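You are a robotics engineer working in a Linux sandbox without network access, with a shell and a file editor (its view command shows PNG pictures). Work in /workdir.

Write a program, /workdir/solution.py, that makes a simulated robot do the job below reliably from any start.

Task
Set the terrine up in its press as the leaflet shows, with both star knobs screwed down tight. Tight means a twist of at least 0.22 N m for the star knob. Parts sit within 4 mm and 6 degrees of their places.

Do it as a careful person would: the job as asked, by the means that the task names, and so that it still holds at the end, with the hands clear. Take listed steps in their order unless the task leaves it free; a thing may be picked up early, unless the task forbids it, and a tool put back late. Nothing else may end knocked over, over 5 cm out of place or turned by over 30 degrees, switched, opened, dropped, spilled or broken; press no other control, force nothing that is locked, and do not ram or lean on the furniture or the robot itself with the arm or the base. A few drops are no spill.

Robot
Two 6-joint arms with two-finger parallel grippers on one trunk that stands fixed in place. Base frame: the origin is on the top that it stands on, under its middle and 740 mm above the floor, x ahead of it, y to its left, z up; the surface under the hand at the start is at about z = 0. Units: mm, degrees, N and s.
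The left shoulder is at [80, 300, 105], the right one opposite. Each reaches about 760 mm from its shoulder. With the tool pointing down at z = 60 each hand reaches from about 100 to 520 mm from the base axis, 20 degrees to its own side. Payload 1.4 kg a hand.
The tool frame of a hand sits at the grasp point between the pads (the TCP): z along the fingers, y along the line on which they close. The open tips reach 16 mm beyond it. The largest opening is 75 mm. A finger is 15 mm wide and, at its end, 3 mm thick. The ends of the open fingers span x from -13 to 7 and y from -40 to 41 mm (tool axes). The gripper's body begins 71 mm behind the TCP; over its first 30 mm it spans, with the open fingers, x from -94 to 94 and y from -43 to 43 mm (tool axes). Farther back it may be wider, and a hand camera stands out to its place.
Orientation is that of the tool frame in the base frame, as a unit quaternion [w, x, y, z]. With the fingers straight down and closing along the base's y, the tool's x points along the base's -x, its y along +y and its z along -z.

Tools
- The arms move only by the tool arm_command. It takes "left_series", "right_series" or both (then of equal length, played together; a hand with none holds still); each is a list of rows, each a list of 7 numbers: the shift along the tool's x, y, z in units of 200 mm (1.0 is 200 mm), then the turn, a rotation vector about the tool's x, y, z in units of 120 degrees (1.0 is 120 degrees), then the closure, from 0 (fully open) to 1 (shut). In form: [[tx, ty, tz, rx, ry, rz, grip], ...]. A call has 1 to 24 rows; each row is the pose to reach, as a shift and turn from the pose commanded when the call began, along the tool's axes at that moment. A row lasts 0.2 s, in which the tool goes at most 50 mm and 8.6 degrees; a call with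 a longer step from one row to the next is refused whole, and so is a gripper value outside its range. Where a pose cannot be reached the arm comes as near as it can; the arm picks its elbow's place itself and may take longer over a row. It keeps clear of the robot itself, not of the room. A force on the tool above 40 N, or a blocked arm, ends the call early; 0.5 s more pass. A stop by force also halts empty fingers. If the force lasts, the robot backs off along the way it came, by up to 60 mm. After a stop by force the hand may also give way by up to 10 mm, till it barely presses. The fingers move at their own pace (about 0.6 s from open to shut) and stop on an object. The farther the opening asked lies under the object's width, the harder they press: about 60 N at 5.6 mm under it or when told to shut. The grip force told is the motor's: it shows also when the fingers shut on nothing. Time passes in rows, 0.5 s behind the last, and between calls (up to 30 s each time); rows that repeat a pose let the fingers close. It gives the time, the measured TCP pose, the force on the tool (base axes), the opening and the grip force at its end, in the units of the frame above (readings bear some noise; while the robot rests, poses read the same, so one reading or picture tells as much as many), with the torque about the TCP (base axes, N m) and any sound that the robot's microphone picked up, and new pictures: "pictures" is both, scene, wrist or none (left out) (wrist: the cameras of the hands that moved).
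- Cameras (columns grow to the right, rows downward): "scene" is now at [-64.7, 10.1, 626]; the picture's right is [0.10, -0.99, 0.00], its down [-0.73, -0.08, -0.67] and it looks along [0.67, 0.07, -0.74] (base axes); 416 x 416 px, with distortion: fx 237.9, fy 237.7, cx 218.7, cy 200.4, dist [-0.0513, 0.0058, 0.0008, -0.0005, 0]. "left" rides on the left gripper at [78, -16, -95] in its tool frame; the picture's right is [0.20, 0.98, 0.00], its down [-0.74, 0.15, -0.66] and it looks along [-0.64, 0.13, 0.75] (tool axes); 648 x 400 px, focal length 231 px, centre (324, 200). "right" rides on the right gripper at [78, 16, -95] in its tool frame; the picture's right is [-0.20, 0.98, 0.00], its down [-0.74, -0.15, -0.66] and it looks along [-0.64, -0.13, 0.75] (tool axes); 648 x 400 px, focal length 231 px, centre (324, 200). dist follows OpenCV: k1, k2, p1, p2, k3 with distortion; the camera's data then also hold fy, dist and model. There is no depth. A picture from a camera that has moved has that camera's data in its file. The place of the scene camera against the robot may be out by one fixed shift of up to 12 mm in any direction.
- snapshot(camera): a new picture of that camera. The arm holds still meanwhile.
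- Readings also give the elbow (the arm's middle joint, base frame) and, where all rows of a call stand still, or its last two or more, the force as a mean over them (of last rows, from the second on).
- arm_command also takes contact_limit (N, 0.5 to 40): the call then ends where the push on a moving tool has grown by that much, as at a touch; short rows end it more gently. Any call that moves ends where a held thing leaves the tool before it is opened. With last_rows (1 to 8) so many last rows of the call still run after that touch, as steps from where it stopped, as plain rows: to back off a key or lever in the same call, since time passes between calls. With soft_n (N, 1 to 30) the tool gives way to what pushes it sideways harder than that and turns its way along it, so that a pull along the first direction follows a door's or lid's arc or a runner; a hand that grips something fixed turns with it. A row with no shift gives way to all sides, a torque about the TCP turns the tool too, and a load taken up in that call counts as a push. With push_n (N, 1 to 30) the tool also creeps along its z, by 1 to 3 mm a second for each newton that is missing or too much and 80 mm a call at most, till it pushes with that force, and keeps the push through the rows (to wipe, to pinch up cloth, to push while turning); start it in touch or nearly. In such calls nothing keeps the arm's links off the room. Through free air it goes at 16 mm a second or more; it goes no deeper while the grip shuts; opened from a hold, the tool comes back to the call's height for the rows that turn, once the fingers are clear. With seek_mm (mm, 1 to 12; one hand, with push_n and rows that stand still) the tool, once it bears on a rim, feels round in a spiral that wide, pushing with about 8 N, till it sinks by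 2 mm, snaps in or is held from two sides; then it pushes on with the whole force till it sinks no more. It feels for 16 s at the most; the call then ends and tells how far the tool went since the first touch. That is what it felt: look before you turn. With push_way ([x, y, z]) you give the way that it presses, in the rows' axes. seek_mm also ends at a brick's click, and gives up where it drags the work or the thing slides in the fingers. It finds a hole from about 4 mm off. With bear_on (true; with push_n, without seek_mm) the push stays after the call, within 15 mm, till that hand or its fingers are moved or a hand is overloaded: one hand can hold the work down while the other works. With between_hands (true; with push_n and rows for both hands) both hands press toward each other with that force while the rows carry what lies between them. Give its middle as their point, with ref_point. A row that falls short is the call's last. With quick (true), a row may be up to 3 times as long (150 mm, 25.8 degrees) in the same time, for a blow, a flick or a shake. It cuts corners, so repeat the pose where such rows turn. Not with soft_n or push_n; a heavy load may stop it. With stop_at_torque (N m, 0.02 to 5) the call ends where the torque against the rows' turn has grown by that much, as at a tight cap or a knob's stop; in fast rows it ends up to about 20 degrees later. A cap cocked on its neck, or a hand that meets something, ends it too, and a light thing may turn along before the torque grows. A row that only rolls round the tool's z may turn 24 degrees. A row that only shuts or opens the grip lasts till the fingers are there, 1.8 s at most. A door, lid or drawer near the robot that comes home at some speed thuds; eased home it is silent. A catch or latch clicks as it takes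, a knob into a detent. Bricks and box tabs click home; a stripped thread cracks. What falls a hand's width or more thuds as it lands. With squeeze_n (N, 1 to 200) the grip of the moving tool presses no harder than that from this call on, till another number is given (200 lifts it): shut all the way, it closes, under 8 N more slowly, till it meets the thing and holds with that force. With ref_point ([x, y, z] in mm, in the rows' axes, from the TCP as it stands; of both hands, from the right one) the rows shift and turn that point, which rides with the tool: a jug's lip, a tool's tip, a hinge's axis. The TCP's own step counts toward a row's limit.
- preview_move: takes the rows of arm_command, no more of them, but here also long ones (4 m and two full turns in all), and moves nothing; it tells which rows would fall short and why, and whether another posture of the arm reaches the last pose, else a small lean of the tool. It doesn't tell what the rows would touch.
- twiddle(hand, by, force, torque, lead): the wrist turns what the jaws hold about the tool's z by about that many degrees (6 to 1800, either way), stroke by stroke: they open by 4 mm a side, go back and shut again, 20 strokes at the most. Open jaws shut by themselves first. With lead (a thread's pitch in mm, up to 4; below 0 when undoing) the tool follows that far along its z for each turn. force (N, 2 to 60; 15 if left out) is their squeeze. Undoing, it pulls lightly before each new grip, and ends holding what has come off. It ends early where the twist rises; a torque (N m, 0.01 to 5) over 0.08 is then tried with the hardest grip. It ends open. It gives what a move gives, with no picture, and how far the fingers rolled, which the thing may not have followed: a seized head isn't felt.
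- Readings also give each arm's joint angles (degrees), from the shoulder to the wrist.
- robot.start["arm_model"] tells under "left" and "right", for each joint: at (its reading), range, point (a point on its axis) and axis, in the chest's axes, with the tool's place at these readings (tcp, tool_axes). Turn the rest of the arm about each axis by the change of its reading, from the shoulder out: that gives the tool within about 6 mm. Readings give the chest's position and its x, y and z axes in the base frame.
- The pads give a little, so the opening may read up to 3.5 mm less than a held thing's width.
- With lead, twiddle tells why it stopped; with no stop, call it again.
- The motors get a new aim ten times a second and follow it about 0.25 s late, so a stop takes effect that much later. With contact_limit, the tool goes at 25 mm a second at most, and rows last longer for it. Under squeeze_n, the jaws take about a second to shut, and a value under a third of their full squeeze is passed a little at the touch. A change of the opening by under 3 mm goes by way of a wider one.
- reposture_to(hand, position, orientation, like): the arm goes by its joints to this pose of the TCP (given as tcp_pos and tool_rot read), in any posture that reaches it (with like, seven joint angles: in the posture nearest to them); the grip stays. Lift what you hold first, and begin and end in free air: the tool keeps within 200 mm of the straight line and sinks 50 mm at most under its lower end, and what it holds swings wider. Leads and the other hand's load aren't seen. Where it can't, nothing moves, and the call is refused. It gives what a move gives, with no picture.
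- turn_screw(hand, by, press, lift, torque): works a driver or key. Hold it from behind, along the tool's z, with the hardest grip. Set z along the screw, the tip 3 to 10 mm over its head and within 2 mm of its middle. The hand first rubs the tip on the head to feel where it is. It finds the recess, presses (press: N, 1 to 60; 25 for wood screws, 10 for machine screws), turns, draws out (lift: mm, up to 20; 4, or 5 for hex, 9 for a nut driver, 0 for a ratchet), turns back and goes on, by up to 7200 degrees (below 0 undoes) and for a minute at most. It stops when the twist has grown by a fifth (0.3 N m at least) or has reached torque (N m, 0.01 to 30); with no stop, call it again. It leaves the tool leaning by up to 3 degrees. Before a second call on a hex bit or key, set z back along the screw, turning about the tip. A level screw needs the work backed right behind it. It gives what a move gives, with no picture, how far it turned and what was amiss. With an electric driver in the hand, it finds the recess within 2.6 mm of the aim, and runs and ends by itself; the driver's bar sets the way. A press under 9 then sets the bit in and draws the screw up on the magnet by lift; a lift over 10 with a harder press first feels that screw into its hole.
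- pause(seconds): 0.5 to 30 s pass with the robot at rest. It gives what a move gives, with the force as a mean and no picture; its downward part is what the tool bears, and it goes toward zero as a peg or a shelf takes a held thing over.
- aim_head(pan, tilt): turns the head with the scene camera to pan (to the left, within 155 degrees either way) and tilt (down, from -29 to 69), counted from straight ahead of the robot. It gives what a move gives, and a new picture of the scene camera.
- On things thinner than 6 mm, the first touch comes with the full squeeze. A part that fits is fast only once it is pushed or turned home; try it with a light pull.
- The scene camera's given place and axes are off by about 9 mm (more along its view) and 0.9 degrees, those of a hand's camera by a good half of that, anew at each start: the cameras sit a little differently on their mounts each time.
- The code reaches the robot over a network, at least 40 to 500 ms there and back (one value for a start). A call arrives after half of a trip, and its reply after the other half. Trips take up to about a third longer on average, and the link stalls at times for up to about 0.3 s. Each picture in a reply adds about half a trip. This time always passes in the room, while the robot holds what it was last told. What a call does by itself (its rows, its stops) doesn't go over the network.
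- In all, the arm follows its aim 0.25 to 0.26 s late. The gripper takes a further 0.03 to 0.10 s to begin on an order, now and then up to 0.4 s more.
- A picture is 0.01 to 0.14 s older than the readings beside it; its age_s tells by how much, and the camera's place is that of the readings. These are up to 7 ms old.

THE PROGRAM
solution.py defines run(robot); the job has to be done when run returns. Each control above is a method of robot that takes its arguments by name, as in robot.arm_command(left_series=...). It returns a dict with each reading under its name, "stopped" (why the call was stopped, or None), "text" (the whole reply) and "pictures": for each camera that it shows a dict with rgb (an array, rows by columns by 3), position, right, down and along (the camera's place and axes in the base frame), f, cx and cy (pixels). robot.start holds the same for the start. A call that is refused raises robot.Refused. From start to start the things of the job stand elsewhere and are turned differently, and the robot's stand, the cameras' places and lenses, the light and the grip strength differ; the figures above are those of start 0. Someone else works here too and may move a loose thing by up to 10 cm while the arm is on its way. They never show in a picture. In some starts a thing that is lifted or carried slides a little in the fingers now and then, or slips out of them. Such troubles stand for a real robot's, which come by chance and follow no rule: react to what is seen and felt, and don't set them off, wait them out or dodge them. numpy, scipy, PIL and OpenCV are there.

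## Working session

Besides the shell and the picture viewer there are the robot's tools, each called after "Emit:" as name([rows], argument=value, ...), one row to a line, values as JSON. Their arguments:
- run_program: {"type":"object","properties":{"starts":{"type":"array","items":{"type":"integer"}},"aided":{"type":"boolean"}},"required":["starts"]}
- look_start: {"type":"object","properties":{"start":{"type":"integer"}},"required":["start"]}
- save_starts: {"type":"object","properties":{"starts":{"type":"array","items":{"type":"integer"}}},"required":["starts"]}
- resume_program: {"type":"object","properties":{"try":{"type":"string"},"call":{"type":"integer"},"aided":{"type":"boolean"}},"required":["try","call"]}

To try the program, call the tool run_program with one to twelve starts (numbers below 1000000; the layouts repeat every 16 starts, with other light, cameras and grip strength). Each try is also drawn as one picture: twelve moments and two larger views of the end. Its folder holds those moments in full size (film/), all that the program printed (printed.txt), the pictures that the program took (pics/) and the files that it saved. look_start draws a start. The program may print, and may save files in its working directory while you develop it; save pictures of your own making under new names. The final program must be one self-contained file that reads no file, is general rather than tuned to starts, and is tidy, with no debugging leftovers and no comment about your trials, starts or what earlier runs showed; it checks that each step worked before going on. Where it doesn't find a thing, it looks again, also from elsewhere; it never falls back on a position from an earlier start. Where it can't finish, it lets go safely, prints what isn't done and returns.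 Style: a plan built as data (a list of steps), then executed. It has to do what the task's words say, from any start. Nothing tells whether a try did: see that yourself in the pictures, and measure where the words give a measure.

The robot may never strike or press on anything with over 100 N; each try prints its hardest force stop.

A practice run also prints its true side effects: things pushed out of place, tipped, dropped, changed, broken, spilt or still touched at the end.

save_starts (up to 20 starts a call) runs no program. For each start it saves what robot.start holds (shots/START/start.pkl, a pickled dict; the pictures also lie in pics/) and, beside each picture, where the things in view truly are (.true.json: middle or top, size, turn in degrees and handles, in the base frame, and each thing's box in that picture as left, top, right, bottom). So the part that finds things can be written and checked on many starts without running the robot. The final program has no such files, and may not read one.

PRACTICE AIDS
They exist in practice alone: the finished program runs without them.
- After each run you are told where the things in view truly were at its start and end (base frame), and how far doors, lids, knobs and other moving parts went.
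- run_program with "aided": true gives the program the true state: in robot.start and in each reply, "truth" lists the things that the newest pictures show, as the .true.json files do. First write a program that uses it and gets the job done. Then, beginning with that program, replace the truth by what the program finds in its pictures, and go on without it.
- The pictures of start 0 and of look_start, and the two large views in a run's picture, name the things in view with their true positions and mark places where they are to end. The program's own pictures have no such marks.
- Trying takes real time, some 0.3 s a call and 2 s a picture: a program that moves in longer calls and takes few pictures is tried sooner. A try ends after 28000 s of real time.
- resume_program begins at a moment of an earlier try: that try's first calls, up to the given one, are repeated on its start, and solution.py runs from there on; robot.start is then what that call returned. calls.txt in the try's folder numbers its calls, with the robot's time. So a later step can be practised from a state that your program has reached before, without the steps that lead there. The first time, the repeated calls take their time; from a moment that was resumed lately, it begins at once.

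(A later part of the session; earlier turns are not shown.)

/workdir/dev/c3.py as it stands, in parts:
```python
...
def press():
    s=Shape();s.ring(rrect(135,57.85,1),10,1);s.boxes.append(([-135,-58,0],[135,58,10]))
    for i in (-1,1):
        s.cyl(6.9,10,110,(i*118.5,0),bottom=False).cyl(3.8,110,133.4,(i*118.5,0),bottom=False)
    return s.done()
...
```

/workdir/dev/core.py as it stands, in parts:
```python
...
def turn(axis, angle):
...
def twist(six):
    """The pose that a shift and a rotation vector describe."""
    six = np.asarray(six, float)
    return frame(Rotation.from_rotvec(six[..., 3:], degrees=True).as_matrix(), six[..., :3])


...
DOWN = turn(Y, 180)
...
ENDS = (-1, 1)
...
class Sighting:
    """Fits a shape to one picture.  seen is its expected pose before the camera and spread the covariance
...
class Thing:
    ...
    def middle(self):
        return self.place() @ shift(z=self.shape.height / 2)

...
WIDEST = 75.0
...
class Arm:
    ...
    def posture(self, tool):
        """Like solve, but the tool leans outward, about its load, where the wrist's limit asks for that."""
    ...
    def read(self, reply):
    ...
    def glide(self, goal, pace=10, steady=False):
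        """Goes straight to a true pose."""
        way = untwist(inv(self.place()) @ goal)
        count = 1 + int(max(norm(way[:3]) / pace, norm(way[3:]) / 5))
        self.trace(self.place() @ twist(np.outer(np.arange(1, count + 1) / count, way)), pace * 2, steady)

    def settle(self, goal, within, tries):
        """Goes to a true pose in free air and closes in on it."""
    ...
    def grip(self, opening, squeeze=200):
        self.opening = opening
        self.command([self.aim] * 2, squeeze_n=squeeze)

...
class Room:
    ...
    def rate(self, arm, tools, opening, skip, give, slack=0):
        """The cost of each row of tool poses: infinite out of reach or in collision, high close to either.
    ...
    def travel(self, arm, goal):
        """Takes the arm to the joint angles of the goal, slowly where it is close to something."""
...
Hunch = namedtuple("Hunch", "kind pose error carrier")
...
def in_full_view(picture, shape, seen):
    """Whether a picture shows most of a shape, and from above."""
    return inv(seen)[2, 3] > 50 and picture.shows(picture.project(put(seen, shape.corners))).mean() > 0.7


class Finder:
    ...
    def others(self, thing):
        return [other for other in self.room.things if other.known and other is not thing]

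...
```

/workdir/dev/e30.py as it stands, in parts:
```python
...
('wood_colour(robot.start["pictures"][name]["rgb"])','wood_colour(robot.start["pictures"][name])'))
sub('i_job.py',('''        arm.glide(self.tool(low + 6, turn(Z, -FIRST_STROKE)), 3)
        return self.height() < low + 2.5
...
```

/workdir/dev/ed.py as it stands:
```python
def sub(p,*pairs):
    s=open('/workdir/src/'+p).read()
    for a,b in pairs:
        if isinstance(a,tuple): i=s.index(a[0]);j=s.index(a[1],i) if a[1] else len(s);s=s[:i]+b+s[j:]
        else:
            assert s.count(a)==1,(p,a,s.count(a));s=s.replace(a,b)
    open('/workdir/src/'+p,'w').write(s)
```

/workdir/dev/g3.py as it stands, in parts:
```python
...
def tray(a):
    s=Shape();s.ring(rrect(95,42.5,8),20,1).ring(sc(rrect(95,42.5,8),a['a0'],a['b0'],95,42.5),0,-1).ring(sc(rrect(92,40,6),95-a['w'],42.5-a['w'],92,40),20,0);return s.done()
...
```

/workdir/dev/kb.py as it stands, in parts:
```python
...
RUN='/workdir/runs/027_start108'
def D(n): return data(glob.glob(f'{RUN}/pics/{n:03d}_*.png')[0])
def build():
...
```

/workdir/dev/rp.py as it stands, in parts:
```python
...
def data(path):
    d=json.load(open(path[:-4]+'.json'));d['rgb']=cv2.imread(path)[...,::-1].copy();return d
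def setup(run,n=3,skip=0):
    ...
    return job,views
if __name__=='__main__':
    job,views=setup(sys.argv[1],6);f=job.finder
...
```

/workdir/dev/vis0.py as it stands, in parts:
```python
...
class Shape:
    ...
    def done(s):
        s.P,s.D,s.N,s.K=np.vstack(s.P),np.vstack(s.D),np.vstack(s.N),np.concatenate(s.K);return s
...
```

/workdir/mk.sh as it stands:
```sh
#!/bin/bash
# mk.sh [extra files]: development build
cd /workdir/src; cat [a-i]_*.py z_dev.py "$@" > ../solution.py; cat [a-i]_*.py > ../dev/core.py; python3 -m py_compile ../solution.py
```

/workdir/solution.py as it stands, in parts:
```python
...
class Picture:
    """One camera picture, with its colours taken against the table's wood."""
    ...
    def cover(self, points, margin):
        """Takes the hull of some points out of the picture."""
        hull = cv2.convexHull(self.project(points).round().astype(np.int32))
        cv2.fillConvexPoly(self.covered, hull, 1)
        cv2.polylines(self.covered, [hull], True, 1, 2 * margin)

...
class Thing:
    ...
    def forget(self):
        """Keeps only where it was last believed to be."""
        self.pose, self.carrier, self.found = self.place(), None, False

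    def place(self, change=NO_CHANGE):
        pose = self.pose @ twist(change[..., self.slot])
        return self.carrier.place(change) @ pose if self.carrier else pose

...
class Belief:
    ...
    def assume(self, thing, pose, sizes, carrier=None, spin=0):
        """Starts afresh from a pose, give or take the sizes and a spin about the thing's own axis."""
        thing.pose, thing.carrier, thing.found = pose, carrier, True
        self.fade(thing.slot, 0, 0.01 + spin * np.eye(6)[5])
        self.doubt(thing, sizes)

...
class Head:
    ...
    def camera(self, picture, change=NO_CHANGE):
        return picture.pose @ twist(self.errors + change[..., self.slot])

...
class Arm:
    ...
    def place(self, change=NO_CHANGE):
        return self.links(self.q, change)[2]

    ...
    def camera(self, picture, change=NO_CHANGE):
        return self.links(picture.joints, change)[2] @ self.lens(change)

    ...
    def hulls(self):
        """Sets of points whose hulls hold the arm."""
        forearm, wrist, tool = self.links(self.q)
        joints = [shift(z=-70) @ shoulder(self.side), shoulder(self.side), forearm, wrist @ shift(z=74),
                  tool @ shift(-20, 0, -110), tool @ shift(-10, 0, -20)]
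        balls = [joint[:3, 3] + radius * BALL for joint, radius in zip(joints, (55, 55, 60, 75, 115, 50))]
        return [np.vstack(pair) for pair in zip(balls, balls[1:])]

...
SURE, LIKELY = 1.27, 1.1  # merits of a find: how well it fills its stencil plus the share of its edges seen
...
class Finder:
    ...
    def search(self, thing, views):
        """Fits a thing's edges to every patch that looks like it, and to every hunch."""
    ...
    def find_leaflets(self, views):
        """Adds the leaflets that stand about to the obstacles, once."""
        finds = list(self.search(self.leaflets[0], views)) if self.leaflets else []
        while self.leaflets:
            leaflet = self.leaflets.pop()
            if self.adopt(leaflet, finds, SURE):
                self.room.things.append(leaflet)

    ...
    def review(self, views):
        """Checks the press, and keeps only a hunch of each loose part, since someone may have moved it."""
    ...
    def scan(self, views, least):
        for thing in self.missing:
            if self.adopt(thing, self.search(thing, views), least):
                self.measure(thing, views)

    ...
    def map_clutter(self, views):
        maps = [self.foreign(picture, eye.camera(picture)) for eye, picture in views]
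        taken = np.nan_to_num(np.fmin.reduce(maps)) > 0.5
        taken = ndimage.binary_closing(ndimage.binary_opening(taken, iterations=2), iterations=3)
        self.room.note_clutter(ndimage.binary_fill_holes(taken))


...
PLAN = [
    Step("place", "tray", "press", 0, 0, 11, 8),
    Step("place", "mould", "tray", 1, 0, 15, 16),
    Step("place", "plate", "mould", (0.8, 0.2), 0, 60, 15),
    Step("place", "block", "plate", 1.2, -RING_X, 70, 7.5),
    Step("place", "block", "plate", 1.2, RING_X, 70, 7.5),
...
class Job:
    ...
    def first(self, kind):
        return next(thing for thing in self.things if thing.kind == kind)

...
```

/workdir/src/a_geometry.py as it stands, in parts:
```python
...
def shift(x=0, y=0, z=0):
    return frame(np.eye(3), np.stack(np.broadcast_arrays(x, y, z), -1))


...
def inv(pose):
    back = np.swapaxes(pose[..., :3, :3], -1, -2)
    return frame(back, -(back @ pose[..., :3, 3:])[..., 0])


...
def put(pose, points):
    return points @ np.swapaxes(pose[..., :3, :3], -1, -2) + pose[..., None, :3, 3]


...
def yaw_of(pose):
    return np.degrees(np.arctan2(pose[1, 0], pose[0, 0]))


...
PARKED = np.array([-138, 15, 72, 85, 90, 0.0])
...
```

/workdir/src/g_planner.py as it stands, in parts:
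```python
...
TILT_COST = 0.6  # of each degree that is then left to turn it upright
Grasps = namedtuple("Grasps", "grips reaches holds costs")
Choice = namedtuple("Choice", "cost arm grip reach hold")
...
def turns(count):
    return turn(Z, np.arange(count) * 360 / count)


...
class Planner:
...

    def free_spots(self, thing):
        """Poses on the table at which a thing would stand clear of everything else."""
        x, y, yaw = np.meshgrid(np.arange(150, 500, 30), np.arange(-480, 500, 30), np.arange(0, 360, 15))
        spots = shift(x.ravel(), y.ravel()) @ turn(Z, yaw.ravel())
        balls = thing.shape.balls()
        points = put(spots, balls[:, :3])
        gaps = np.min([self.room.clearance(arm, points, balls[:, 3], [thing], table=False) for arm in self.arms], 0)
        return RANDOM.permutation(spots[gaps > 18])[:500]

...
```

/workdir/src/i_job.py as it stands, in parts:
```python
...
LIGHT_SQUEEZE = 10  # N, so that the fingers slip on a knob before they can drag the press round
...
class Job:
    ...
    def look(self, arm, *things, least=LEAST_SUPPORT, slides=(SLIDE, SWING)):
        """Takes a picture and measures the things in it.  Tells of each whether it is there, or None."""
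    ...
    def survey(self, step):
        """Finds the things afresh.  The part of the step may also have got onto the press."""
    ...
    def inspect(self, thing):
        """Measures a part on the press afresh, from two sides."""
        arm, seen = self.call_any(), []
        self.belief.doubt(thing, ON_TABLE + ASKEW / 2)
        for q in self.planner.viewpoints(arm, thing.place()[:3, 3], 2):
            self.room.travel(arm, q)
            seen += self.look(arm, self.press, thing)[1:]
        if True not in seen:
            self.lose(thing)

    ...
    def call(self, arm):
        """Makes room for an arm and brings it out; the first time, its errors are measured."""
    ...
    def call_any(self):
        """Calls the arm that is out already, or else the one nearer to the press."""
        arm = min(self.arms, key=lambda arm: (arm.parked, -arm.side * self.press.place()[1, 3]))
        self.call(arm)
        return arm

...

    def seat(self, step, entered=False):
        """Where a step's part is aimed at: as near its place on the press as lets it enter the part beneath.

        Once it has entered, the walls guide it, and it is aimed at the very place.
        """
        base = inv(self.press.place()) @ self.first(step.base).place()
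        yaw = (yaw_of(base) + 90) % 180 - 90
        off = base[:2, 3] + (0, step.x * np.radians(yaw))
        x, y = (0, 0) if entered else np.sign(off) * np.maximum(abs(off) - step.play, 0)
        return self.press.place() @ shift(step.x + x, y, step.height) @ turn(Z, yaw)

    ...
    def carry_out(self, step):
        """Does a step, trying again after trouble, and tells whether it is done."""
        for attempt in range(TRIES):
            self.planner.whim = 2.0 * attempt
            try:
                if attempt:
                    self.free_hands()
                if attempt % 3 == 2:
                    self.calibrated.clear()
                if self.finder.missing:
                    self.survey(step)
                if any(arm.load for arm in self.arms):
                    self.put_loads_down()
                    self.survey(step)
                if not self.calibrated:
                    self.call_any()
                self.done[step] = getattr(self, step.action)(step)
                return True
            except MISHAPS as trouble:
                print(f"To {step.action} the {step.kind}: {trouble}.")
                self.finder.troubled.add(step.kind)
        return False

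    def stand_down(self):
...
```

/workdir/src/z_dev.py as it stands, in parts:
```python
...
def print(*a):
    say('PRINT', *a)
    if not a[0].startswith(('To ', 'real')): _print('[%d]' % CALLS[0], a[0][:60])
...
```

View /workdir/v/a.png

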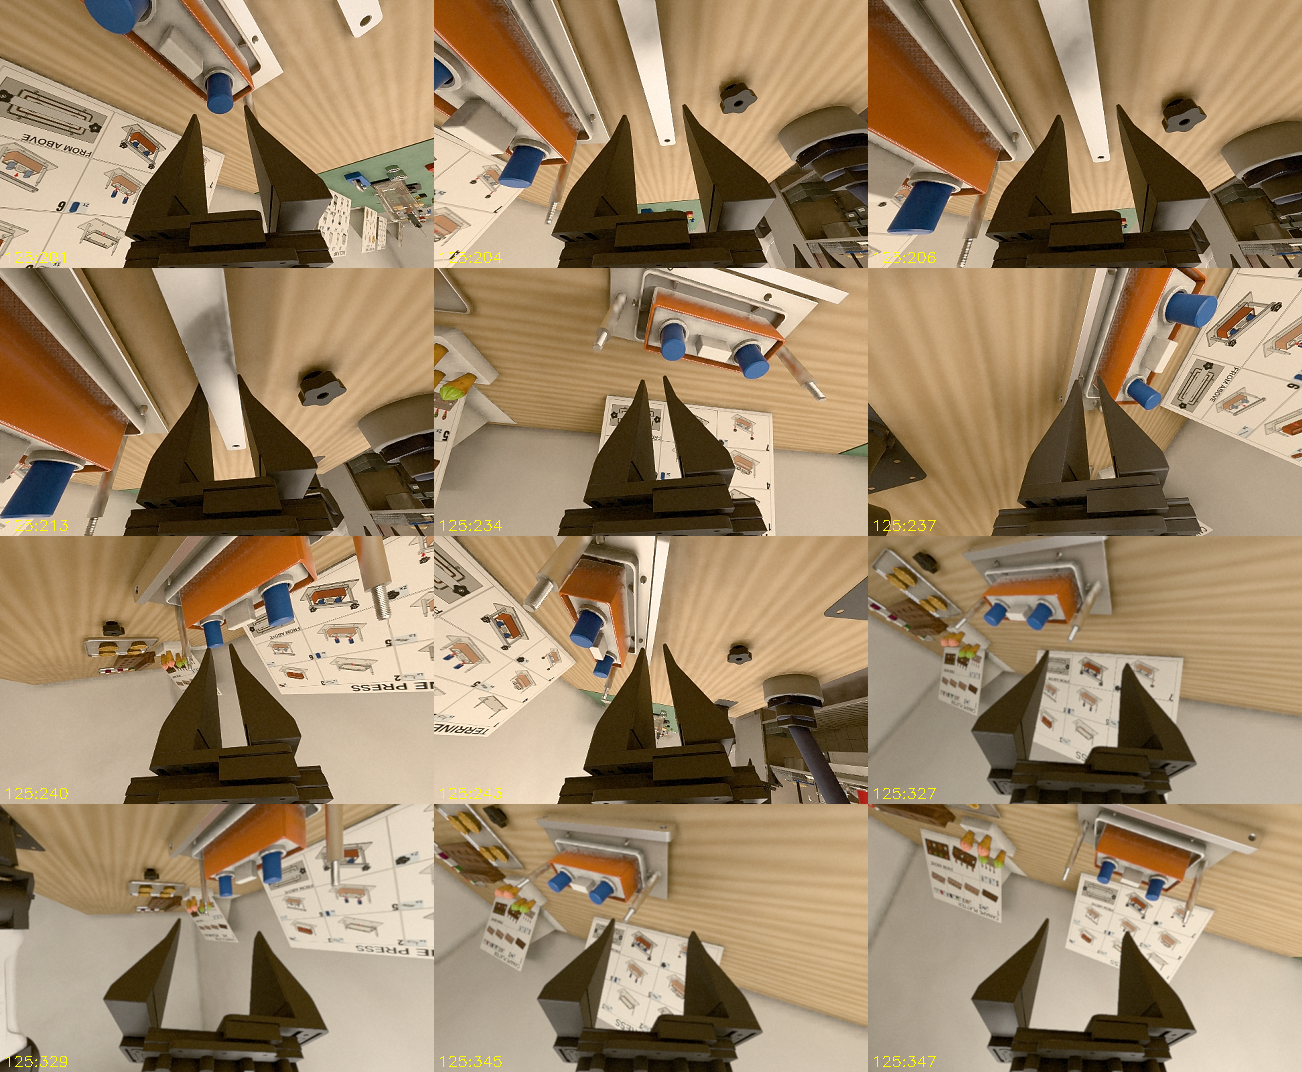

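```bash
cd /workdir; cat > dev/bt2.py <<'EOF'
import glob,re,numpy as np
R=[]
for f in sorted(glob.glob('/workdir/runs/*/say.txt')):
    if int(f.split('/')[3][:3])<18: continue
    L=open(f).read().split('\n');T={int(l.split()[0]):float(l.split()[1]) for l in open(f.replace('say','calls'))}
    B=[(n,l) for n,l in enumerate(L) if ' mv ' in l and 'bites' in l];grp=[]
    for n,l in B:
        if grp and n==grp[-1][-1][0]+1: grp[-1].append((n,l))
        else: grp.append([(n,l)])
    for g in grp:
        c=int(re.match(r'\[(\d+)\]',g[-1][1]).group(1));low=float(re.findall(r'\[([^\]]*)\]',g[-2][1])[1].split()[2])
        R.append(('relax' in L[g[-1][0]+1],round(T[c]-T[c-1]-(T[c-1]-T[c-2])+4.2,1),low))
from collections import Counter
for ok in (True,False): print(ok,sorted(Counter(r[1] for r in R if r[0]==ok).items()))
EOF
./py dev/bt2.py; grep -h -A14 "bites" runs/020_start61/say.txt | head -0; grep -n "bites\|ASIDE\|obs .* knob\*\|obs .* press" runs/020_start61/say.txt | awk -F: '$1>0' | grep -A32 -m1 "knob\*" | cut -c1-210
```

```text
True [(1.7, 1), (1.8, 3), (1.9, 16), (2.0, 26), (2.1, 18), (2.2, 7), (2.3, 8), (2.4, 1)]
False [(1.9, 2), (2.0, 9), (2.1, 4), (2.2, 1)]
245:[214]    obs right knob* OK s0.65 l245 [-1.9  0.7 -0.5 -0.4  0.4  0.1] wide s0.68 wide s0.68 wide s0.68 at [ 276.5 -448.4   34.5] err [ -1.5 -10.4  -1.5] yaw 0.6 tilt 1
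246:[217]    obs right press OK s0.87 l530 [ 0.6  0.4 -0.3  0.1  0.1  0.1] at [ 385.4 -191.1   66.9] err [ 2.4 -6.1 -0.1] yaw -0.0 tilt 0
247:[217]    obs right knob* OK s0.65 l242 [-0.2 -0.  -0.  -0.1 -0.  -0.1] wide s0.66 wide s0.66 wide s0.66 at [ 365.4 -310.3  160.2] err [ 5.4 -3.3 -1.8] yaw 0.9 tilt 0
250:[220]    obs right press OK s0.87 l538 [ 0.4  0.2 -0.1  0.1  0.   0. ] at [ 385.5 -191.1   66.9] err [ 2.5 -6.1 -0.1] yaw -0.0 tilt 0
251:[220]    obs right knob* OK s0.64 l242 [ 0.  -0.1  0.  -0.1  0.  -0.1] wide s0.65 wide s0.64 wide s0.64 at [ 366.7 -307.5  153.2] err [ 5.7 -3.5 -1.8] yaw 1.0 tilt 1
253:[222]       mv insert.bites.glide [ 0.7  0.   0.9  0.2 -0.  -0.1] F [0.5, -0.6, 1.7] w 40.8
254:[224]       mv insert.bites.wiggle [-0.3  0.4  1.   0.1 -0.1 -0.1] F [2.9, 0.4, 3.1] w 40.8
255:[225]       mv fasten.insert.bites [  1.2   1.6   0.4   0.4  -0.  -89.6] F [-0.8, 0.8, 3.6] w 40.8
256:[226]       mv insert.bites.glide [ -0.8   1.2   4.3   0.5   0.3 -90.1] F [-0.5, -0.2, -2.4] w 40.8
258:[227]    ASIDE [-1.9  0.8  0.   0.   0.   0. ]
260:[229]    obs right press OK s0.86 l532 [-0.1  0.6 -0.2  0.2 -0.   0. ] at [ 385.5 -191.1   66.9] err [ 2.5 -6.1 -0.1] yaw 0.0 tilt 0
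261:[229]    obs right knob* OK s0.64 l242 [ 0.  -0.1  0.1 -0.  -0.  -0.1] wide s0.65 wide s0.65 wide s0.65 at [ 364.6 -309.1  153.3] err [ 5.6 -4.1 -2.7] yaw 0.9 tilt 1
263:[231]       mv insert.bites.glide [-2.5  1.8  1.5  0.4  0.1 -0.2] F [2.8, -0.2, 1.9] w 40.8
264:[233]       mv insert.bites.wiggle [-2.5  2.   1.   0.  -0.  -0.2] F [1.4, 0.0, 3.3] w 40.8
265:[234]       mv fasten.insert.bites [  0.6   4.8   0.6   1.2   0.4 -89.3] F [-1.6, 1.5, 1.6] w 40.8
266:[235]       mv insert.bites.glide [ -0.5   2.1   6.1   0.7   0.1 -90.1] F [-1.8, 0.6, -1.6] w 40.8
268:[236]    ASIDE [-1.6 -0.6  0.   0.   0.   0. ]
270:[238]    obs right press OK s0.87 l533 [ 1.3  1.2  0.1  0.2 -0.   0.2] at [ 385.6 -191.    66.9] err [ 2.6 -6.  -0.1] yaw 0.0 tilt 0
271:[238]    obs right knob* OK s0.63 l242 [-0.  -0.  -0.  -0.  -0.  -0.1] wide s0.63 wide s0.64 wide s0.63 at [ 366.5 -310.3  153.7] err [ 5.5 -3.3 -2.3] yaw 0.7 tilt 1
273:[240]       mv insert.bites.glide [-1.7 -0.1  2.4  0.2 -0.   0.1] F [0.9, -0.3, 0.9] w 40.8
274:[242]       mv insert.bites.wiggle [-3.   0.4  0.7  0.  -0.  -0.2] F [0.5, -0.1, 2.4] w 40.8
275:[243]       mv fasten.insert.bites [  0.1   3.3   0.6   1.1   0.3 -89.3] F [0.0, 1.5, 3.1] w 40.8
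276:[244]       mv insert.bites.glide [ -1.5   0.2   5.2   0.3   0.3 -90.1] F [-1.4, -1.2, -1.3] w 40.8
278:[245]    ASIDE [ 1.2 -0.8  0.   0.   0.   0. ]
281:[248]    obs right press OK s0.86 l545 [ 0.8  0.9 -0.3  0.2 -0.   0.1] at [ 385.7 -190.9   66.9] err [ 2.7 -5.9 -0.1] yaw 0.1 tilt 0
282:[248]    obs right knob* OK s0.64 l242 [-0.  -0.  -0.1  0.   0.  -0.1] wide s0.64 wide s0.64 wide s0.64 at [ 368.8 -307.   152.6] err [ 5.8 -4.  -2.4] yaw 1.0 tilt 1
284:[250]       mv insert.bites.glide [0.6 0.4 1.  0.2 0.  0.1] F [2.8, -0.2, 1.6] w 40.8
285:[252]       mv insert.bites.wiggle [-0.1  0.8  1.   0.1 -0.1 -0.2] F [1.0, 0.5, 1.9] w 40.8
286:[253]       mv fasten.insert.bites [  1.    0.3   0.2   0.1   0.3 -89.6] F [0.7, 1.5, 3.7] w 40.8
287:[254]       mv insert.bites.glide [  0.1  -0.4   4.6   0.2   0.3 -90.1] F [-3.0, 1.0, -2.5] w 40.8
289:[255]    ASIDE [ 1.3 -2.1  0.   0.   0.   0. ]
291:[257]    obs right press OK s0.88 l549 [ 0.7  1.1 -0.3  0.2  0.   0.2] at [ 385.7 -190.9   66.9] err [ 2.7 -5.9 -0.1] yaw 0.1 tilt 0
292:[257]    obs right knob* OK s0.66 l246 [ 0.  -0.1  0.1  0.   0.  -0. ] wide s0.66 wide s0.66 wide s0.66 at [ 369.1 -306.4  154.6] err [ 5.1 -3.4 -2.4] yaw 0.8 tilt 1
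```

```bash
cd /workdir; cat > dev/br.py <<'EOF'
from rp import *
RUN='/workdir/runs/028_start125'
def D(n): return data(glob.glob(f'{RUN}/pics/{n:03d}_*.png')[0])
def head(job,ns):
    views=[]
    for n in ns:
        p=Picture(D(n),job.head.wood)
        for arm in job.arms:
            arm.q=PARKED.copy()
            for hull in arm.hulls(): p.cover(put(inv(job.head.camera(p)),hull),1)
        views.append((job.head,p))
    return views
def build():
    job,views=setup(RUN,3);f=job.finder
    f.find_leaflets(views);f.scan(views,SURE);f.map_clutter(views)
    for t,step in zip(job.things[1:6],PLAN):
        job.belief.assume(t,shift(step.x,0,step.height),(1,1,.3,.3,.3,1),job.press);job.done[step]=t;job.press.riders.append(t)
    bar=job.first('bar');bar.forget();f.troubled.add('bar');return job,bar
if __name__=='__main__':
    job,bar=build();f=job.finder;P=job.press.place();print(P[:3,3],yaw_of(P))
    views=head(job,(220,221,222));f.review(views)
    for x in sorted(f.search(bar,views),key=lambda x:-x.merit)[:10]:
        r=inv(P)@x.pose;print('%.2f'%x.merit,(r@shift(z=6))[:3,3],'yaw %.0f'%yaw_of(r),'up',r[:3,2],x.error)
EOF
./mk.sh; ./py dev/br.py | cut -c1-200; cat src/[a-i]_*.py > solution.py; sed -n 38,95p src/b_parts.py; sed -n 1,94p src/a_geometry.py | grep -A3 "^def \|^[A-Z]" | grep -v '^--' | head -90
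```

```text
[ 384.19 -192.9     0.  ] 80.76386303663142
1.38 [-153.64 -345.98    5.7 ] yaw 78 up [-0. -0.  1.] [6.  6.  0.1 0.1 0.1 4. ]
1.35 [-145.68 -338.3    14.44] yaw 81 up [0.02 0.03 1.  ] [8 8 7 7 7 4]
1.35 [-151.88 -343.78   14.63] yaw 79 up [0.03 0.07 1.  ] [8 8 7 7 7 4]
1.26 [940.44 -13.34  11.47] yaw -173 up [0.03 0.02 1.  ] [8 8 7 7 7 4]
1.24 [-149.   -354.05    5.7 ] yaw 81 up [-0. -0.  1.] [6.  6.  0.1 0.1 0.1 4. ]
1.23 [ 162.47 -239.21   22.28] yaw 160 up [-0.04 -0.14  0.99] [8 8 7 7 7 4]
1.21 [  48.32 -199.37   10.5 ] yaw -179 up [0.09 0.   1.  ] [8 8 7 7 7 4]
1.20 [ 122.64 -141.03   48.2 ] yaw 167 up [ 0.28 -0.14  0.95] [10 10  4  5  5 13]
1.20 [943.25 -14.11  10.44] yaw 180 up [0.12 0.03 0.99] [8 8 7 7 7 4]
1.12 [ 138.8  -140.31   47.79] yaw -151 up [-0.26 -0.19  0.95] [10 10  4  5  5 13]
class Shape:
    """The solid prisms of a part and the edges that a camera sees of it.

    loops: (points, height, contrast, side), where reversed points bound a hole.
    rods: upright prisms that show their two flanks.
    """

    def __init__(self, prisms, loops, rods=()):
        self.prisms, self.rods = np.array(prisms, float), rods
        self.height = self.prisms[:, 6].max()
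        self.half = (abs(self.prisms[:, :2]) + self.prisms[:, 2:4]).max(0)
        loops_in_space = [np.c_[xy, np.full(len(xy), z)] for xy, z, _, _ in loops]
        self.points = np.vstack(loops_in_space)
        self.runs = np.vstack([(np.roll(loop, -1, 0) - np.roll(loop, 1, 0)) / 2 for loop in loops_in_space])
        self.contrasts, self.sides = (np.concatenate([np.full(len(loop[0]), loop[k]) for loop in loops])
                                      for k in (2, 3))
        self.corners = np.array([(x + i * a * k, y + j * b * k, z) for x, y, a, b, r, *heights in prisms
                                 for k in [1 - 0.3 * r / max(a, b)]
                                 for i in (-1, 1) for j in (-1, 1) for z in heights])

    def edges(self, eye):
        """Points on the edges seen from the eye, the stretch that each stands for, and their contrasts."""
        facing = np.sign((np.cross(self.runs, (0, 0, 1)) * (eye - self.points)).sum(1))
        above = np.where((eye[2] < self.points[:, 2]) & (self.contrasts == DARK), -1, 1)
        shown = (self.sides == ALWAYS) | (self.sides == facing * above)
        found = [(self.points[shown], (self.runs * above[:, None])[shown], self.contrasts[shown])]
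        for ring, low, high, contrast in self.rods:
            count = int((high - low) / 2.5)
            heights = low + (high - low) * (np.arange(count) + 0.5) / count
            sight = (ring - eye[:2]) @ (1, 1j)
            bearings = np.angle(sight / sight.mean())
            for s in ENDS if np.ptp(bearings) < 3 else ():
                found.append((np.c_[np.tile(ring[(s * bearings).argmin()], (count, 1)), heights],
                              np.tile((0, 0, s * (high - low) / count), (count, 1)), np.full(count, contrast)))
        points, runs, contrasts = map(np.concatenate, zip(*found))
        outline_only = np.isin(contrasts, (DARK, BLUE))[:, None]
        shown = ~self.hides(eye, points + (points - eye) * outline_only, -0.7 - 0.09 * self.prisms[:, 4:5])
        return points[shown], runs[shown], contrasts[shown]

    def hides(self, eye, points, grow=0.8):
        """Which points lie behind the part, when it is grown by so much."""
        x, y, a, b, r, low, high = self.prisms.T
        root = np.sqrt(0.5)
        axes = np.array([(1, 0, 0), (0, 1, 0), (root, root, 0), (root, -root, 0), (0, 0, 1)])
        slant = (a + b - 2 * r) * root + r
        half = np.c_[a, b, slant, slant, (high - low) / 2] + grow
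        middle = (np.c_[x, y, (low + high) / 2] - eye) @ axes.T
        pace = 1 / ((points - eye) @ axes.T + 1e-9)[:, None]
        enter, leave = middle * pace - half * abs(pace), middle * pace + half * abs(pace)
        return (np.maximum(enter.max(-1), 0) < np.minimum(leave.min(-1), 1)).any(1)

    def distance(self, points):
        x, y, a, b, r, low, high = self.prisms.T
        u, v = abs(points[..., :1] - x) - (a - r), abs(points[..., 1:2] - y) - (b - r)
        flat = np.hypot(np.maximum(u, 0), np.maximum(v, 0)) + np.minimum(np.maximum(u, v), 0) - r
        tall = abs(points[..., 2:] - (low + high) / 2) - (high - low) / 2
        return (np.hypot(np.maximum(flat, 0), np.maximum(tall, 0)) + np.minimum(np.maximum(flat, tall), 0)).min(-1)

The head camera finds the parts.  The hand cameras measure them against models of their edges, and a
Kalman filter turns these measurements into the places of the parts and the errors of the arms.
Lengths are in mm, angles in degrees, and poses are 4 x 4 matrices in the base frame.
"""
from collections import namedtuple
from contextlib import suppress
MISHAPS = (Trouble, ValueError)  # the latter where a fit or a plan breaks down numerically


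# ---------------------------------------------------------------- geometry
X, Y, Z = 0, 1, 2
norm = np.linalg.norm


def frame(rotation, place):
    pose = np.zeros(np.broadcast_shapes(np.shape(rotation)[:-2], np.shape(place)[:-1]) + (4, 4))
    pose[..., :3, :3], pose[..., :3, 3], pose[..., 3, 3] = rotation, place, 1
    return pose
def shift(x=0, y=0, z=0):
    return frame(np.eye(3), np.stack(np.broadcast_arrays(x, y, z), -1))


def turn(axis, angle):
    pose = np.tile(np.eye(4), np.shape(angle) + (1, 1))
    i, j = (axis + 1) % 3, (axis + 2) % 3
    pose[..., i, i] = pose[..., j, j] = np.cos(np.radians(angle))
def inv(pose):
    back = np.swapaxes(pose[..., :3, :3], -1, -2)
    return frame(back, -(back @ pose[..., :3, 3:])[..., 0])

def twist(six):
    """The pose that a shift and a rotation vector describe."""
    six = np.asarray(six, float)
    return frame(Rotation.from_rotvec(six[..., 3:], degrees=True).as_matrix(), six[..., :3])
def untwist(pose):
    return np.concatenate([pose[..., :3, 3], Rotation.from_matrix(pose[..., :3, :3]).as_rotvec(degrees=True)], -1)


def put(pose, points):
    return points @ np.swapaxes(pose[..., :3, :3], -1, -2) + pose[..., None, :3, 3]


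def scatter(pose, sizes):
    """The covariance, in the axes of a pose, of shifts and turns of these sizes along and about the outer axes."""
    axes = np.kron(np.eye(2), pose[:3, :3].T)
    return (axes * np.square(sizes)) @ axes.T
def yaw_of(pose):
    return np.degrees(np.arctan2(pose[1, 0], pose[0, 0]))


def tilt_of(pose):
    """How far the z axis of a pose leans from upright."""
    return np.degrees(np.arccos(np.clip(pose[..., 2, 2], -1, 1)))

def upright(pose, height):
    return shift(*pose[:2, 3], height) @ turn(Z, yaw_of(pose))


SIDES = {"left": 1, "right": -1}
LOWEST = np.array([-148, -88, 22, -88, 2, -118.0])
HIGHEST = np.array([148, 118, 175, 88, 178, 118.0])
UPPER_ARM, FOREARM, FOREARM_BEND = 264.0, np.hypot(245, 60), np.degrees(np.arctan2(60, 245))
DOWN = turn(Y, 180)
```

```bash
cd /workdir; cat > dev/br2.py <<'EOF'
from br import *
job,bar=build();f=job.finder
views=head(job,(220,221,222));f.review(views);P=job.press.place()
import core
def hunches():
    out=[]
    for s in ENDS:
        for y,z,roll in ((75,6,0),(64,11,25),(62,14,45),(68,14,90),(50,24,90),(36,45,90)):
            out.append(Hunch('bar',P@turn(Z,90-90*s)@shift(0,y,z)@turn(X,-roll)@shift(z=-6),None,None))
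    return out
def test(views,name):
  for eye,p in views:
    cam=eye.camera(p);others=[(o.shape,inv(cam)@o.place()) for o in f.others(bar)];row=[]
    for h in hunches():
        c=np.diag(np.square([20,3,3,8,1.5,1.5]))
        fit=Sighting(p,bar.shape,inv(cam)@h.pose,c,others).fit()
        r=fit and inv(P)@h.pose@twist(fit.offset)@shift(z=6)
        row.append('%.2f/%d(%d,%d,%d)'%(fit.support,fit.length,*r[:3,3]) if fit and in_full_view(p,bar.shape,inv(cam)@h.pose) else '-')
    print(name,' '.join(row),flush=True)
test(views,'with');test(head(job,(228,230)),'with');test(head(job,(7,8,9))[:0],'x')
EOF
./py dev/br2.py | cut -c1-300
```

```text
with 0.51/75(-5,-74,5) 0.44/47(-5,-63,11) 0.50/48(0,-61,13) - - - 0.84/200(11,62,12) 0.64/146(2,54,16) 0.67/210(3,52,20) 0.87/193(8,59,17) 0.78/198(6,54,20) 0.59/163(42,39,40)
with - - - - - - - - - - - -
with 0.54/67(0,-74,5) 0.51/45(0,-63,11) 0.53/46(0,-61,13) - - - 0.73/193(1,62,12) 0.62/141(1,55,16) 0.67/204(1,52,20) 0.89/187(11,59,17) 0.81/193(11,54,20) 0.59/187(-50,40,40)
with 0.37/65(47,-74,6) 0.42/51(27,-65,12) - - - - 0.53/210(0,74,6) 0.57/215(0,64,10) 0.66/217(0,52,20) 0.83/185(9,58,17) 0.75/115(8,53,20) 0.56/142(39,40,39)
with 0.47/58(0,-74,5) 0.49/51(3,-62,10) - - - - 0.78/224(12,62,13) 0.57/233(2,65,10) 0.65/234(0,53,20) 0.77/226(12,57,21) 0.74/131(11,54,19) 0.58/142(-36,39,40)
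```

View /workdir/v/b.png

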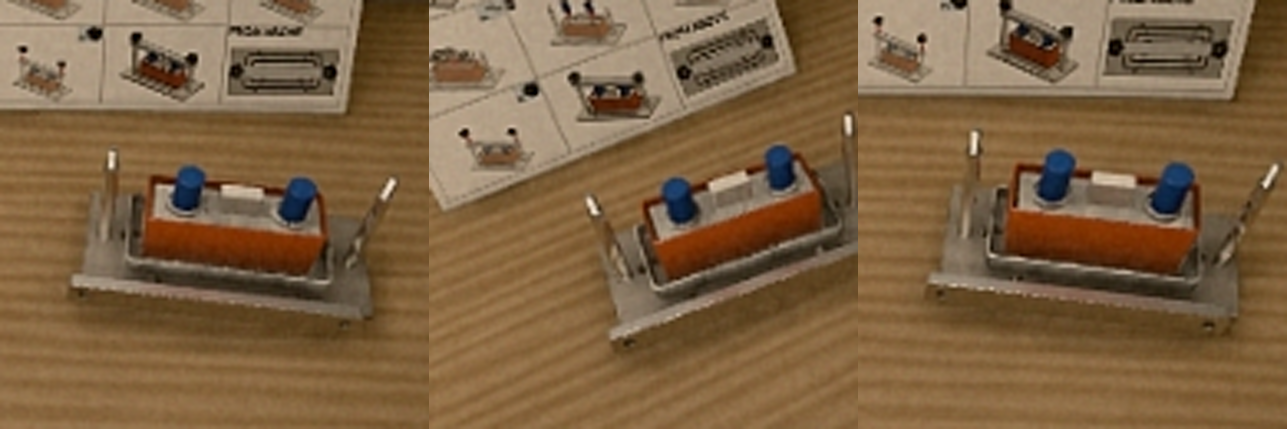

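```bash
cd /workdir; cat > dev/e31.py <<'EOF'
from ed import sub
sub('g_planner.py',('''Grasps = namedtuple(''','''RAKE_START, RAKE_TOP = 48.5, 46  # where the finger tips come down, beside the tray, to sweep a side of the press
Grasps = namedtuple('''),
('''    def free_spots(self, thing):''','''    def raking(self, side, skip):
        """The best arm to sweep one side of the press with, the tool's pose at its tips, and the stroke's length."""
        ways = np.array([shift(x) @ turn(X, -lean) @ turn(Z, yaw) @ turn(Y, tilt) @ DOWN @ shift(-2, 0, -16)
                         for x, lean, yaw, tilt in product((0, -25, 25), (15, 22, 30), (0, 180), range(-20, 21, 10))])
        options = []
        for arm, far in product(self.arms, (80, 100, 125)):
            path = side @ shift(0, (RAKE_START, RAKE_START, 70, far), (RAKE_TOP, 14, 5, 5))
            costs = self.room.rate(arm, path @ ways[:, None], 0, skip, np.zeros(4)) - far / 4 + 3 * arm.parked
            options.append((costs.min(), arm, ways[costs.argmin()], far))
        cost, arm, way, far = min(options, key=lambda option: option[0])
        return arm if np.isfinite(cost) else None, way, far

    def free_spots(self, thing):'''))
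sub('i_job.py',('''    def seat(self, step, entered=False):''','''    def sweep(self, bar, side):
        """Draws the shut fingers outward from one side of the tray.

        A bar that has fallen there, or onto its edge, is hard to see and cannot be gripped; this lays it flat and free.
        """
        def tool(y, z):
            return self.press.place() @ side @ shift(0, y, z) @ way

        arm, way, far = self.planner.raking(self.press.place() @ side, [bar] * bool(bar.middle[2, 3] < 30))
        if arm:
            self.call(arm)
            arm.grip(0, LIGHT_SQUEEZE)
            self.room.travel(arm, arm.posture(tool(RAKE_START, RAKE_TOP + 10)))
            self.look(arm, self.press)
            arm.settle(tool(RAKE_START, RAKE_TOP), 1.5, 3)
            for z in range(RAKE_TOP - 4, 13, -4):
                arm.glide(tool(RAKE_START, z), 4)
                if (arm.place() @ inv(way))[2, 3] > z + 4:
                    break
            for y, z in ((60, z), (70, 5), (far, 5), (far - 6, RAKE_TOP + 10)):
                arm.glide(tool(y, z), 5)
            arm.grip(WIDEST / 2)

    def seat(self, step, entered=False):'''),
('''        """Does a step, trying again after trouble, and tells whether it is done."""
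''','''        """Does a step, trying again after trouble, and tells whether it is done."""
        bar, losses = self.first("bar"), 0
'''),
('''                    self.call_any()
                self.done''','''                    self.call_any()
                if step.kind == "bar" and losses >= 2:
                    losses = -1
                    for side in turns(2):
                        self.sweep(bar, side)
                    self.survey(step)
                self.done'''),
('''                self.finder.troubled.add(step.kind)
''','''                self.finder.troubled.add(step.kind)
                losses += not bar.known
'''))
EOF
./py dev/e31.py; ./mk.sh; cat > dev/rk.py <<'EOF'
from rp import *
import time
for s in range(112,128):
    run=sorted(glob.glob(f'/workdir/runs/*_start{s}'))[-1] if s!=111 else None
    if s%2!=int(sys.argv[1]): continue
    job,views=setup(run,3);f=job.finder
    f.find_leaflets(views);f.scan(views,SURE);f.map_clutter(views)
    for t,step in zip(job.things[1:6],PLAN): job.belief.assume(t,shift(step.x,0,step.height),(1,1,.3,.3,.3,1),job.press)
    out=[];t0=time.time()
    for side in turns(2):
        arm,way,far=job.planner.raking(job.press.place()@side,[job.first('bar')])
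        out.append('%s far %d x %.0f up %s'%(arm and arm.name,far,way[0,3],-way[:3,2]))
    print(s,job.press.place()[:2,3].round(),round(yaw_of(job.press.place())),out,'%.1fs'%(time.time()-t0),flush=True)
EOF
(./py dev/rk.py 0 > v/r0.txt 2>&1 & ./py dev/rk.py 1 > v/r1.txt 2>&1; wait); cat v/r0.txt v/r1.txt | cut -c1-220; for s in 108 123 126 129; do grep -o '"f": [0-9.]*' runs/028_start$s/pics/000_scene.json; done
```

```text
112 [386.   9.] -3 ['left far 125 x -23 up [-0.    0.37  0.93]', 'right far 125 x 23 up [0.   0.37 0.93]'] 0.2s
114 [369.  40.] 85 ['left far 125 x 20 up [-0.17  0.49  0.85]', 'left far 100 x -32 up [-0.34  0.24  0.91]'] 0.2s
116 [399. -76.] 88 ['right far 125 x -20 up [0.17 0.49 0.85]', 'right far 100 x 32 up [0.34 0.24 0.91]'] 0.1s
118 [352. 151.] 74 ['left far 125 x -30 up [-0.17  0.37  0.91]', 'left far 80 x 21 up [-0.34  0.24  0.91]'] 0.2s
120 [409. 105.] -17 ['left far 125 x -26 up [-0.17  0.25  0.95]', 'right far 125 x 20 up [-0.17  0.49  0.85]'] 0.2s
122 [ 296. -154.] 17 ['left far 125 x -20 up [0.17 0.37 0.91]', 'right far 125 x 1 up [0.17 0.25 0.95]'] 0.2s
124 [408.  80.] 87 ['left far 125 x 20 up [-0.17  0.37  0.91]', 'left far 80 x -32 up [-0.34  0.24  0.91]'] 0.1s
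126 [317. 103.] -3 ['left far 125 x -23 up [-0.    0.37  0.93]', 'right far 125 x 20 up [-0.17  0.49  0.85]'] 0.2s
113 [ 465. -219.] -70 ['None far 80 x -4 up [-0.34  0.24  0.91]', 'right far 125 x -30 up [-0.17  0.37  0.91]'] 0.2s
115 [496.  89.] -87 ['None far 80 x -4 up [-0.34  0.24  0.91]', 'left far 125 x 20 up [-0.17  0.49  0.85]'] 0.2s
117 [296. -38.] 8 ['left far 125 x -20 up [0.17 0.37 0.91]', 'right far 125 x 23 up [0.   0.37 0.93]'] 0.2s
119 [456.  21.] -90 ['None far 80 x -4 up [-0.34  0.24  0.91]', 'left far 125 x 20 up [-0.17  0.49  0.85]'] 0.2s
121 [316. 111.] -89 ['left far 100 x 21 up [-0.34  0.24  0.91]', 'left far 125 x 20 up [-0.17  0.37  0.91]'] 0.2s
123 [325. -55.] -89 ['right far 125 x 29 up [0.34 0.24 0.91]', 'right far 125 x -23 up [-0.    0.37  0.93]'] 0.2s
125 [ 384. -193.] 81 ['right far 125 x 5 up [0.17 0.37 0.91]', 'right far 125 x 7 up [0.34 0.24 0.91]'] 0.2s
127 [ 389. -159.] -89 ['right far 100 x 7 up [0.34 0.24 0.91]', 'right far 125 x 30 up [0.17 0.37 0.91]'] 0.2s
"f": 191.6
"f": 230.2
"f": 196.8
"f": 233.3
```

```bash
cd /workdir; ls; ls src old dev; wc -l src/*.py; cat mk.sh
```

```text
__pycache__
dev
mk.sh
old
pics
py
runs
shots
solution.py
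src
start0
v
dev:
att.py
base.py
bias.py
br.py
br2.py
bt.py
bt2.py
c1.pkl
c1.py
c2.py
c3.pkl
c3.py
c4.py
c5.py
col.py
core.py
dims.py
drops.py
e1.py
e2.py
e3.py
e30.py
e31.py
e4.py
ed.py
end26.txt
fr.py
full.py
g1.pkl
g1.py
g2.pkl
g2.py
g3.pkl
g3.py
g4.py
g5.pkl
g5.py
goodq.npy
hq.py
ins.py
k1.py
k2.py
k3.py
k4.py
k5.py
kb.pkl
kb.py
kin0.py
kn.py
knobs.pkl
last.py
lay.py
mk0.pkl
mock.py
mockall.sh
mont.py
mt.py
mv0.py
off.py
off10.py
off11.py
off12.py
off2.py
off3.pkl
off3.py
off4.py
off5.py
off6.py
off7.py
off8.pkl
off8.py
off9.py
ov.py
reach.py
rk.py
rp.py
sb.py
sb2.py
sb3.pkl
sb3.py
sb4.py
sb5.py
sc.py
scenes.pkl
smoke.py
smoke2.py
st.py
stk.py
stk2.py
stv.py
sv.py
sw.py
t1.py
t10.py
t2.py
t3.py
t4.py
t5.py
t6.py
t7.py
t8.py
t9.py
tb.py
tl.py
tq.py
ts.py
tw.py
vis0.py
wc.py
wc2.py
wc3.py
wc4.py

old:
solution_026.py
solution_027.py
solution_028.py
src1
src_020
src_022
src_024
src_024b
src_025
src_026
src_027
src_028

src:
a_geometry.py
b_parts.py
c_vision.py
d_belief.py
e_arm.py
f_room.py
g_planner.py
h_survey.py
i_job.py
y_stress.txt
y_stress2.txt
y_stress3.txt
z_dev.py
   191 src/a_geometry.py
   196 src/b_parts.py
   199 src/c_vision.py
   159 src/d_belief.py
   258 src/e_arm.py
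   111 src/f_room.py
   205 src/g_planner.py
   196 src/h_survey.py
   610 src/i_job.py
    82 src/z_dev.py
  2207 total
#!/bin/bash
# mk.sh [extra files]: development build
cd /workdir/src; cat [a-i]_*.py z_dev.py "$@" > ../solution.py; cat [a-i]_*.py > ../dev/core.py; python3 -m py_compile ../solution.py
```

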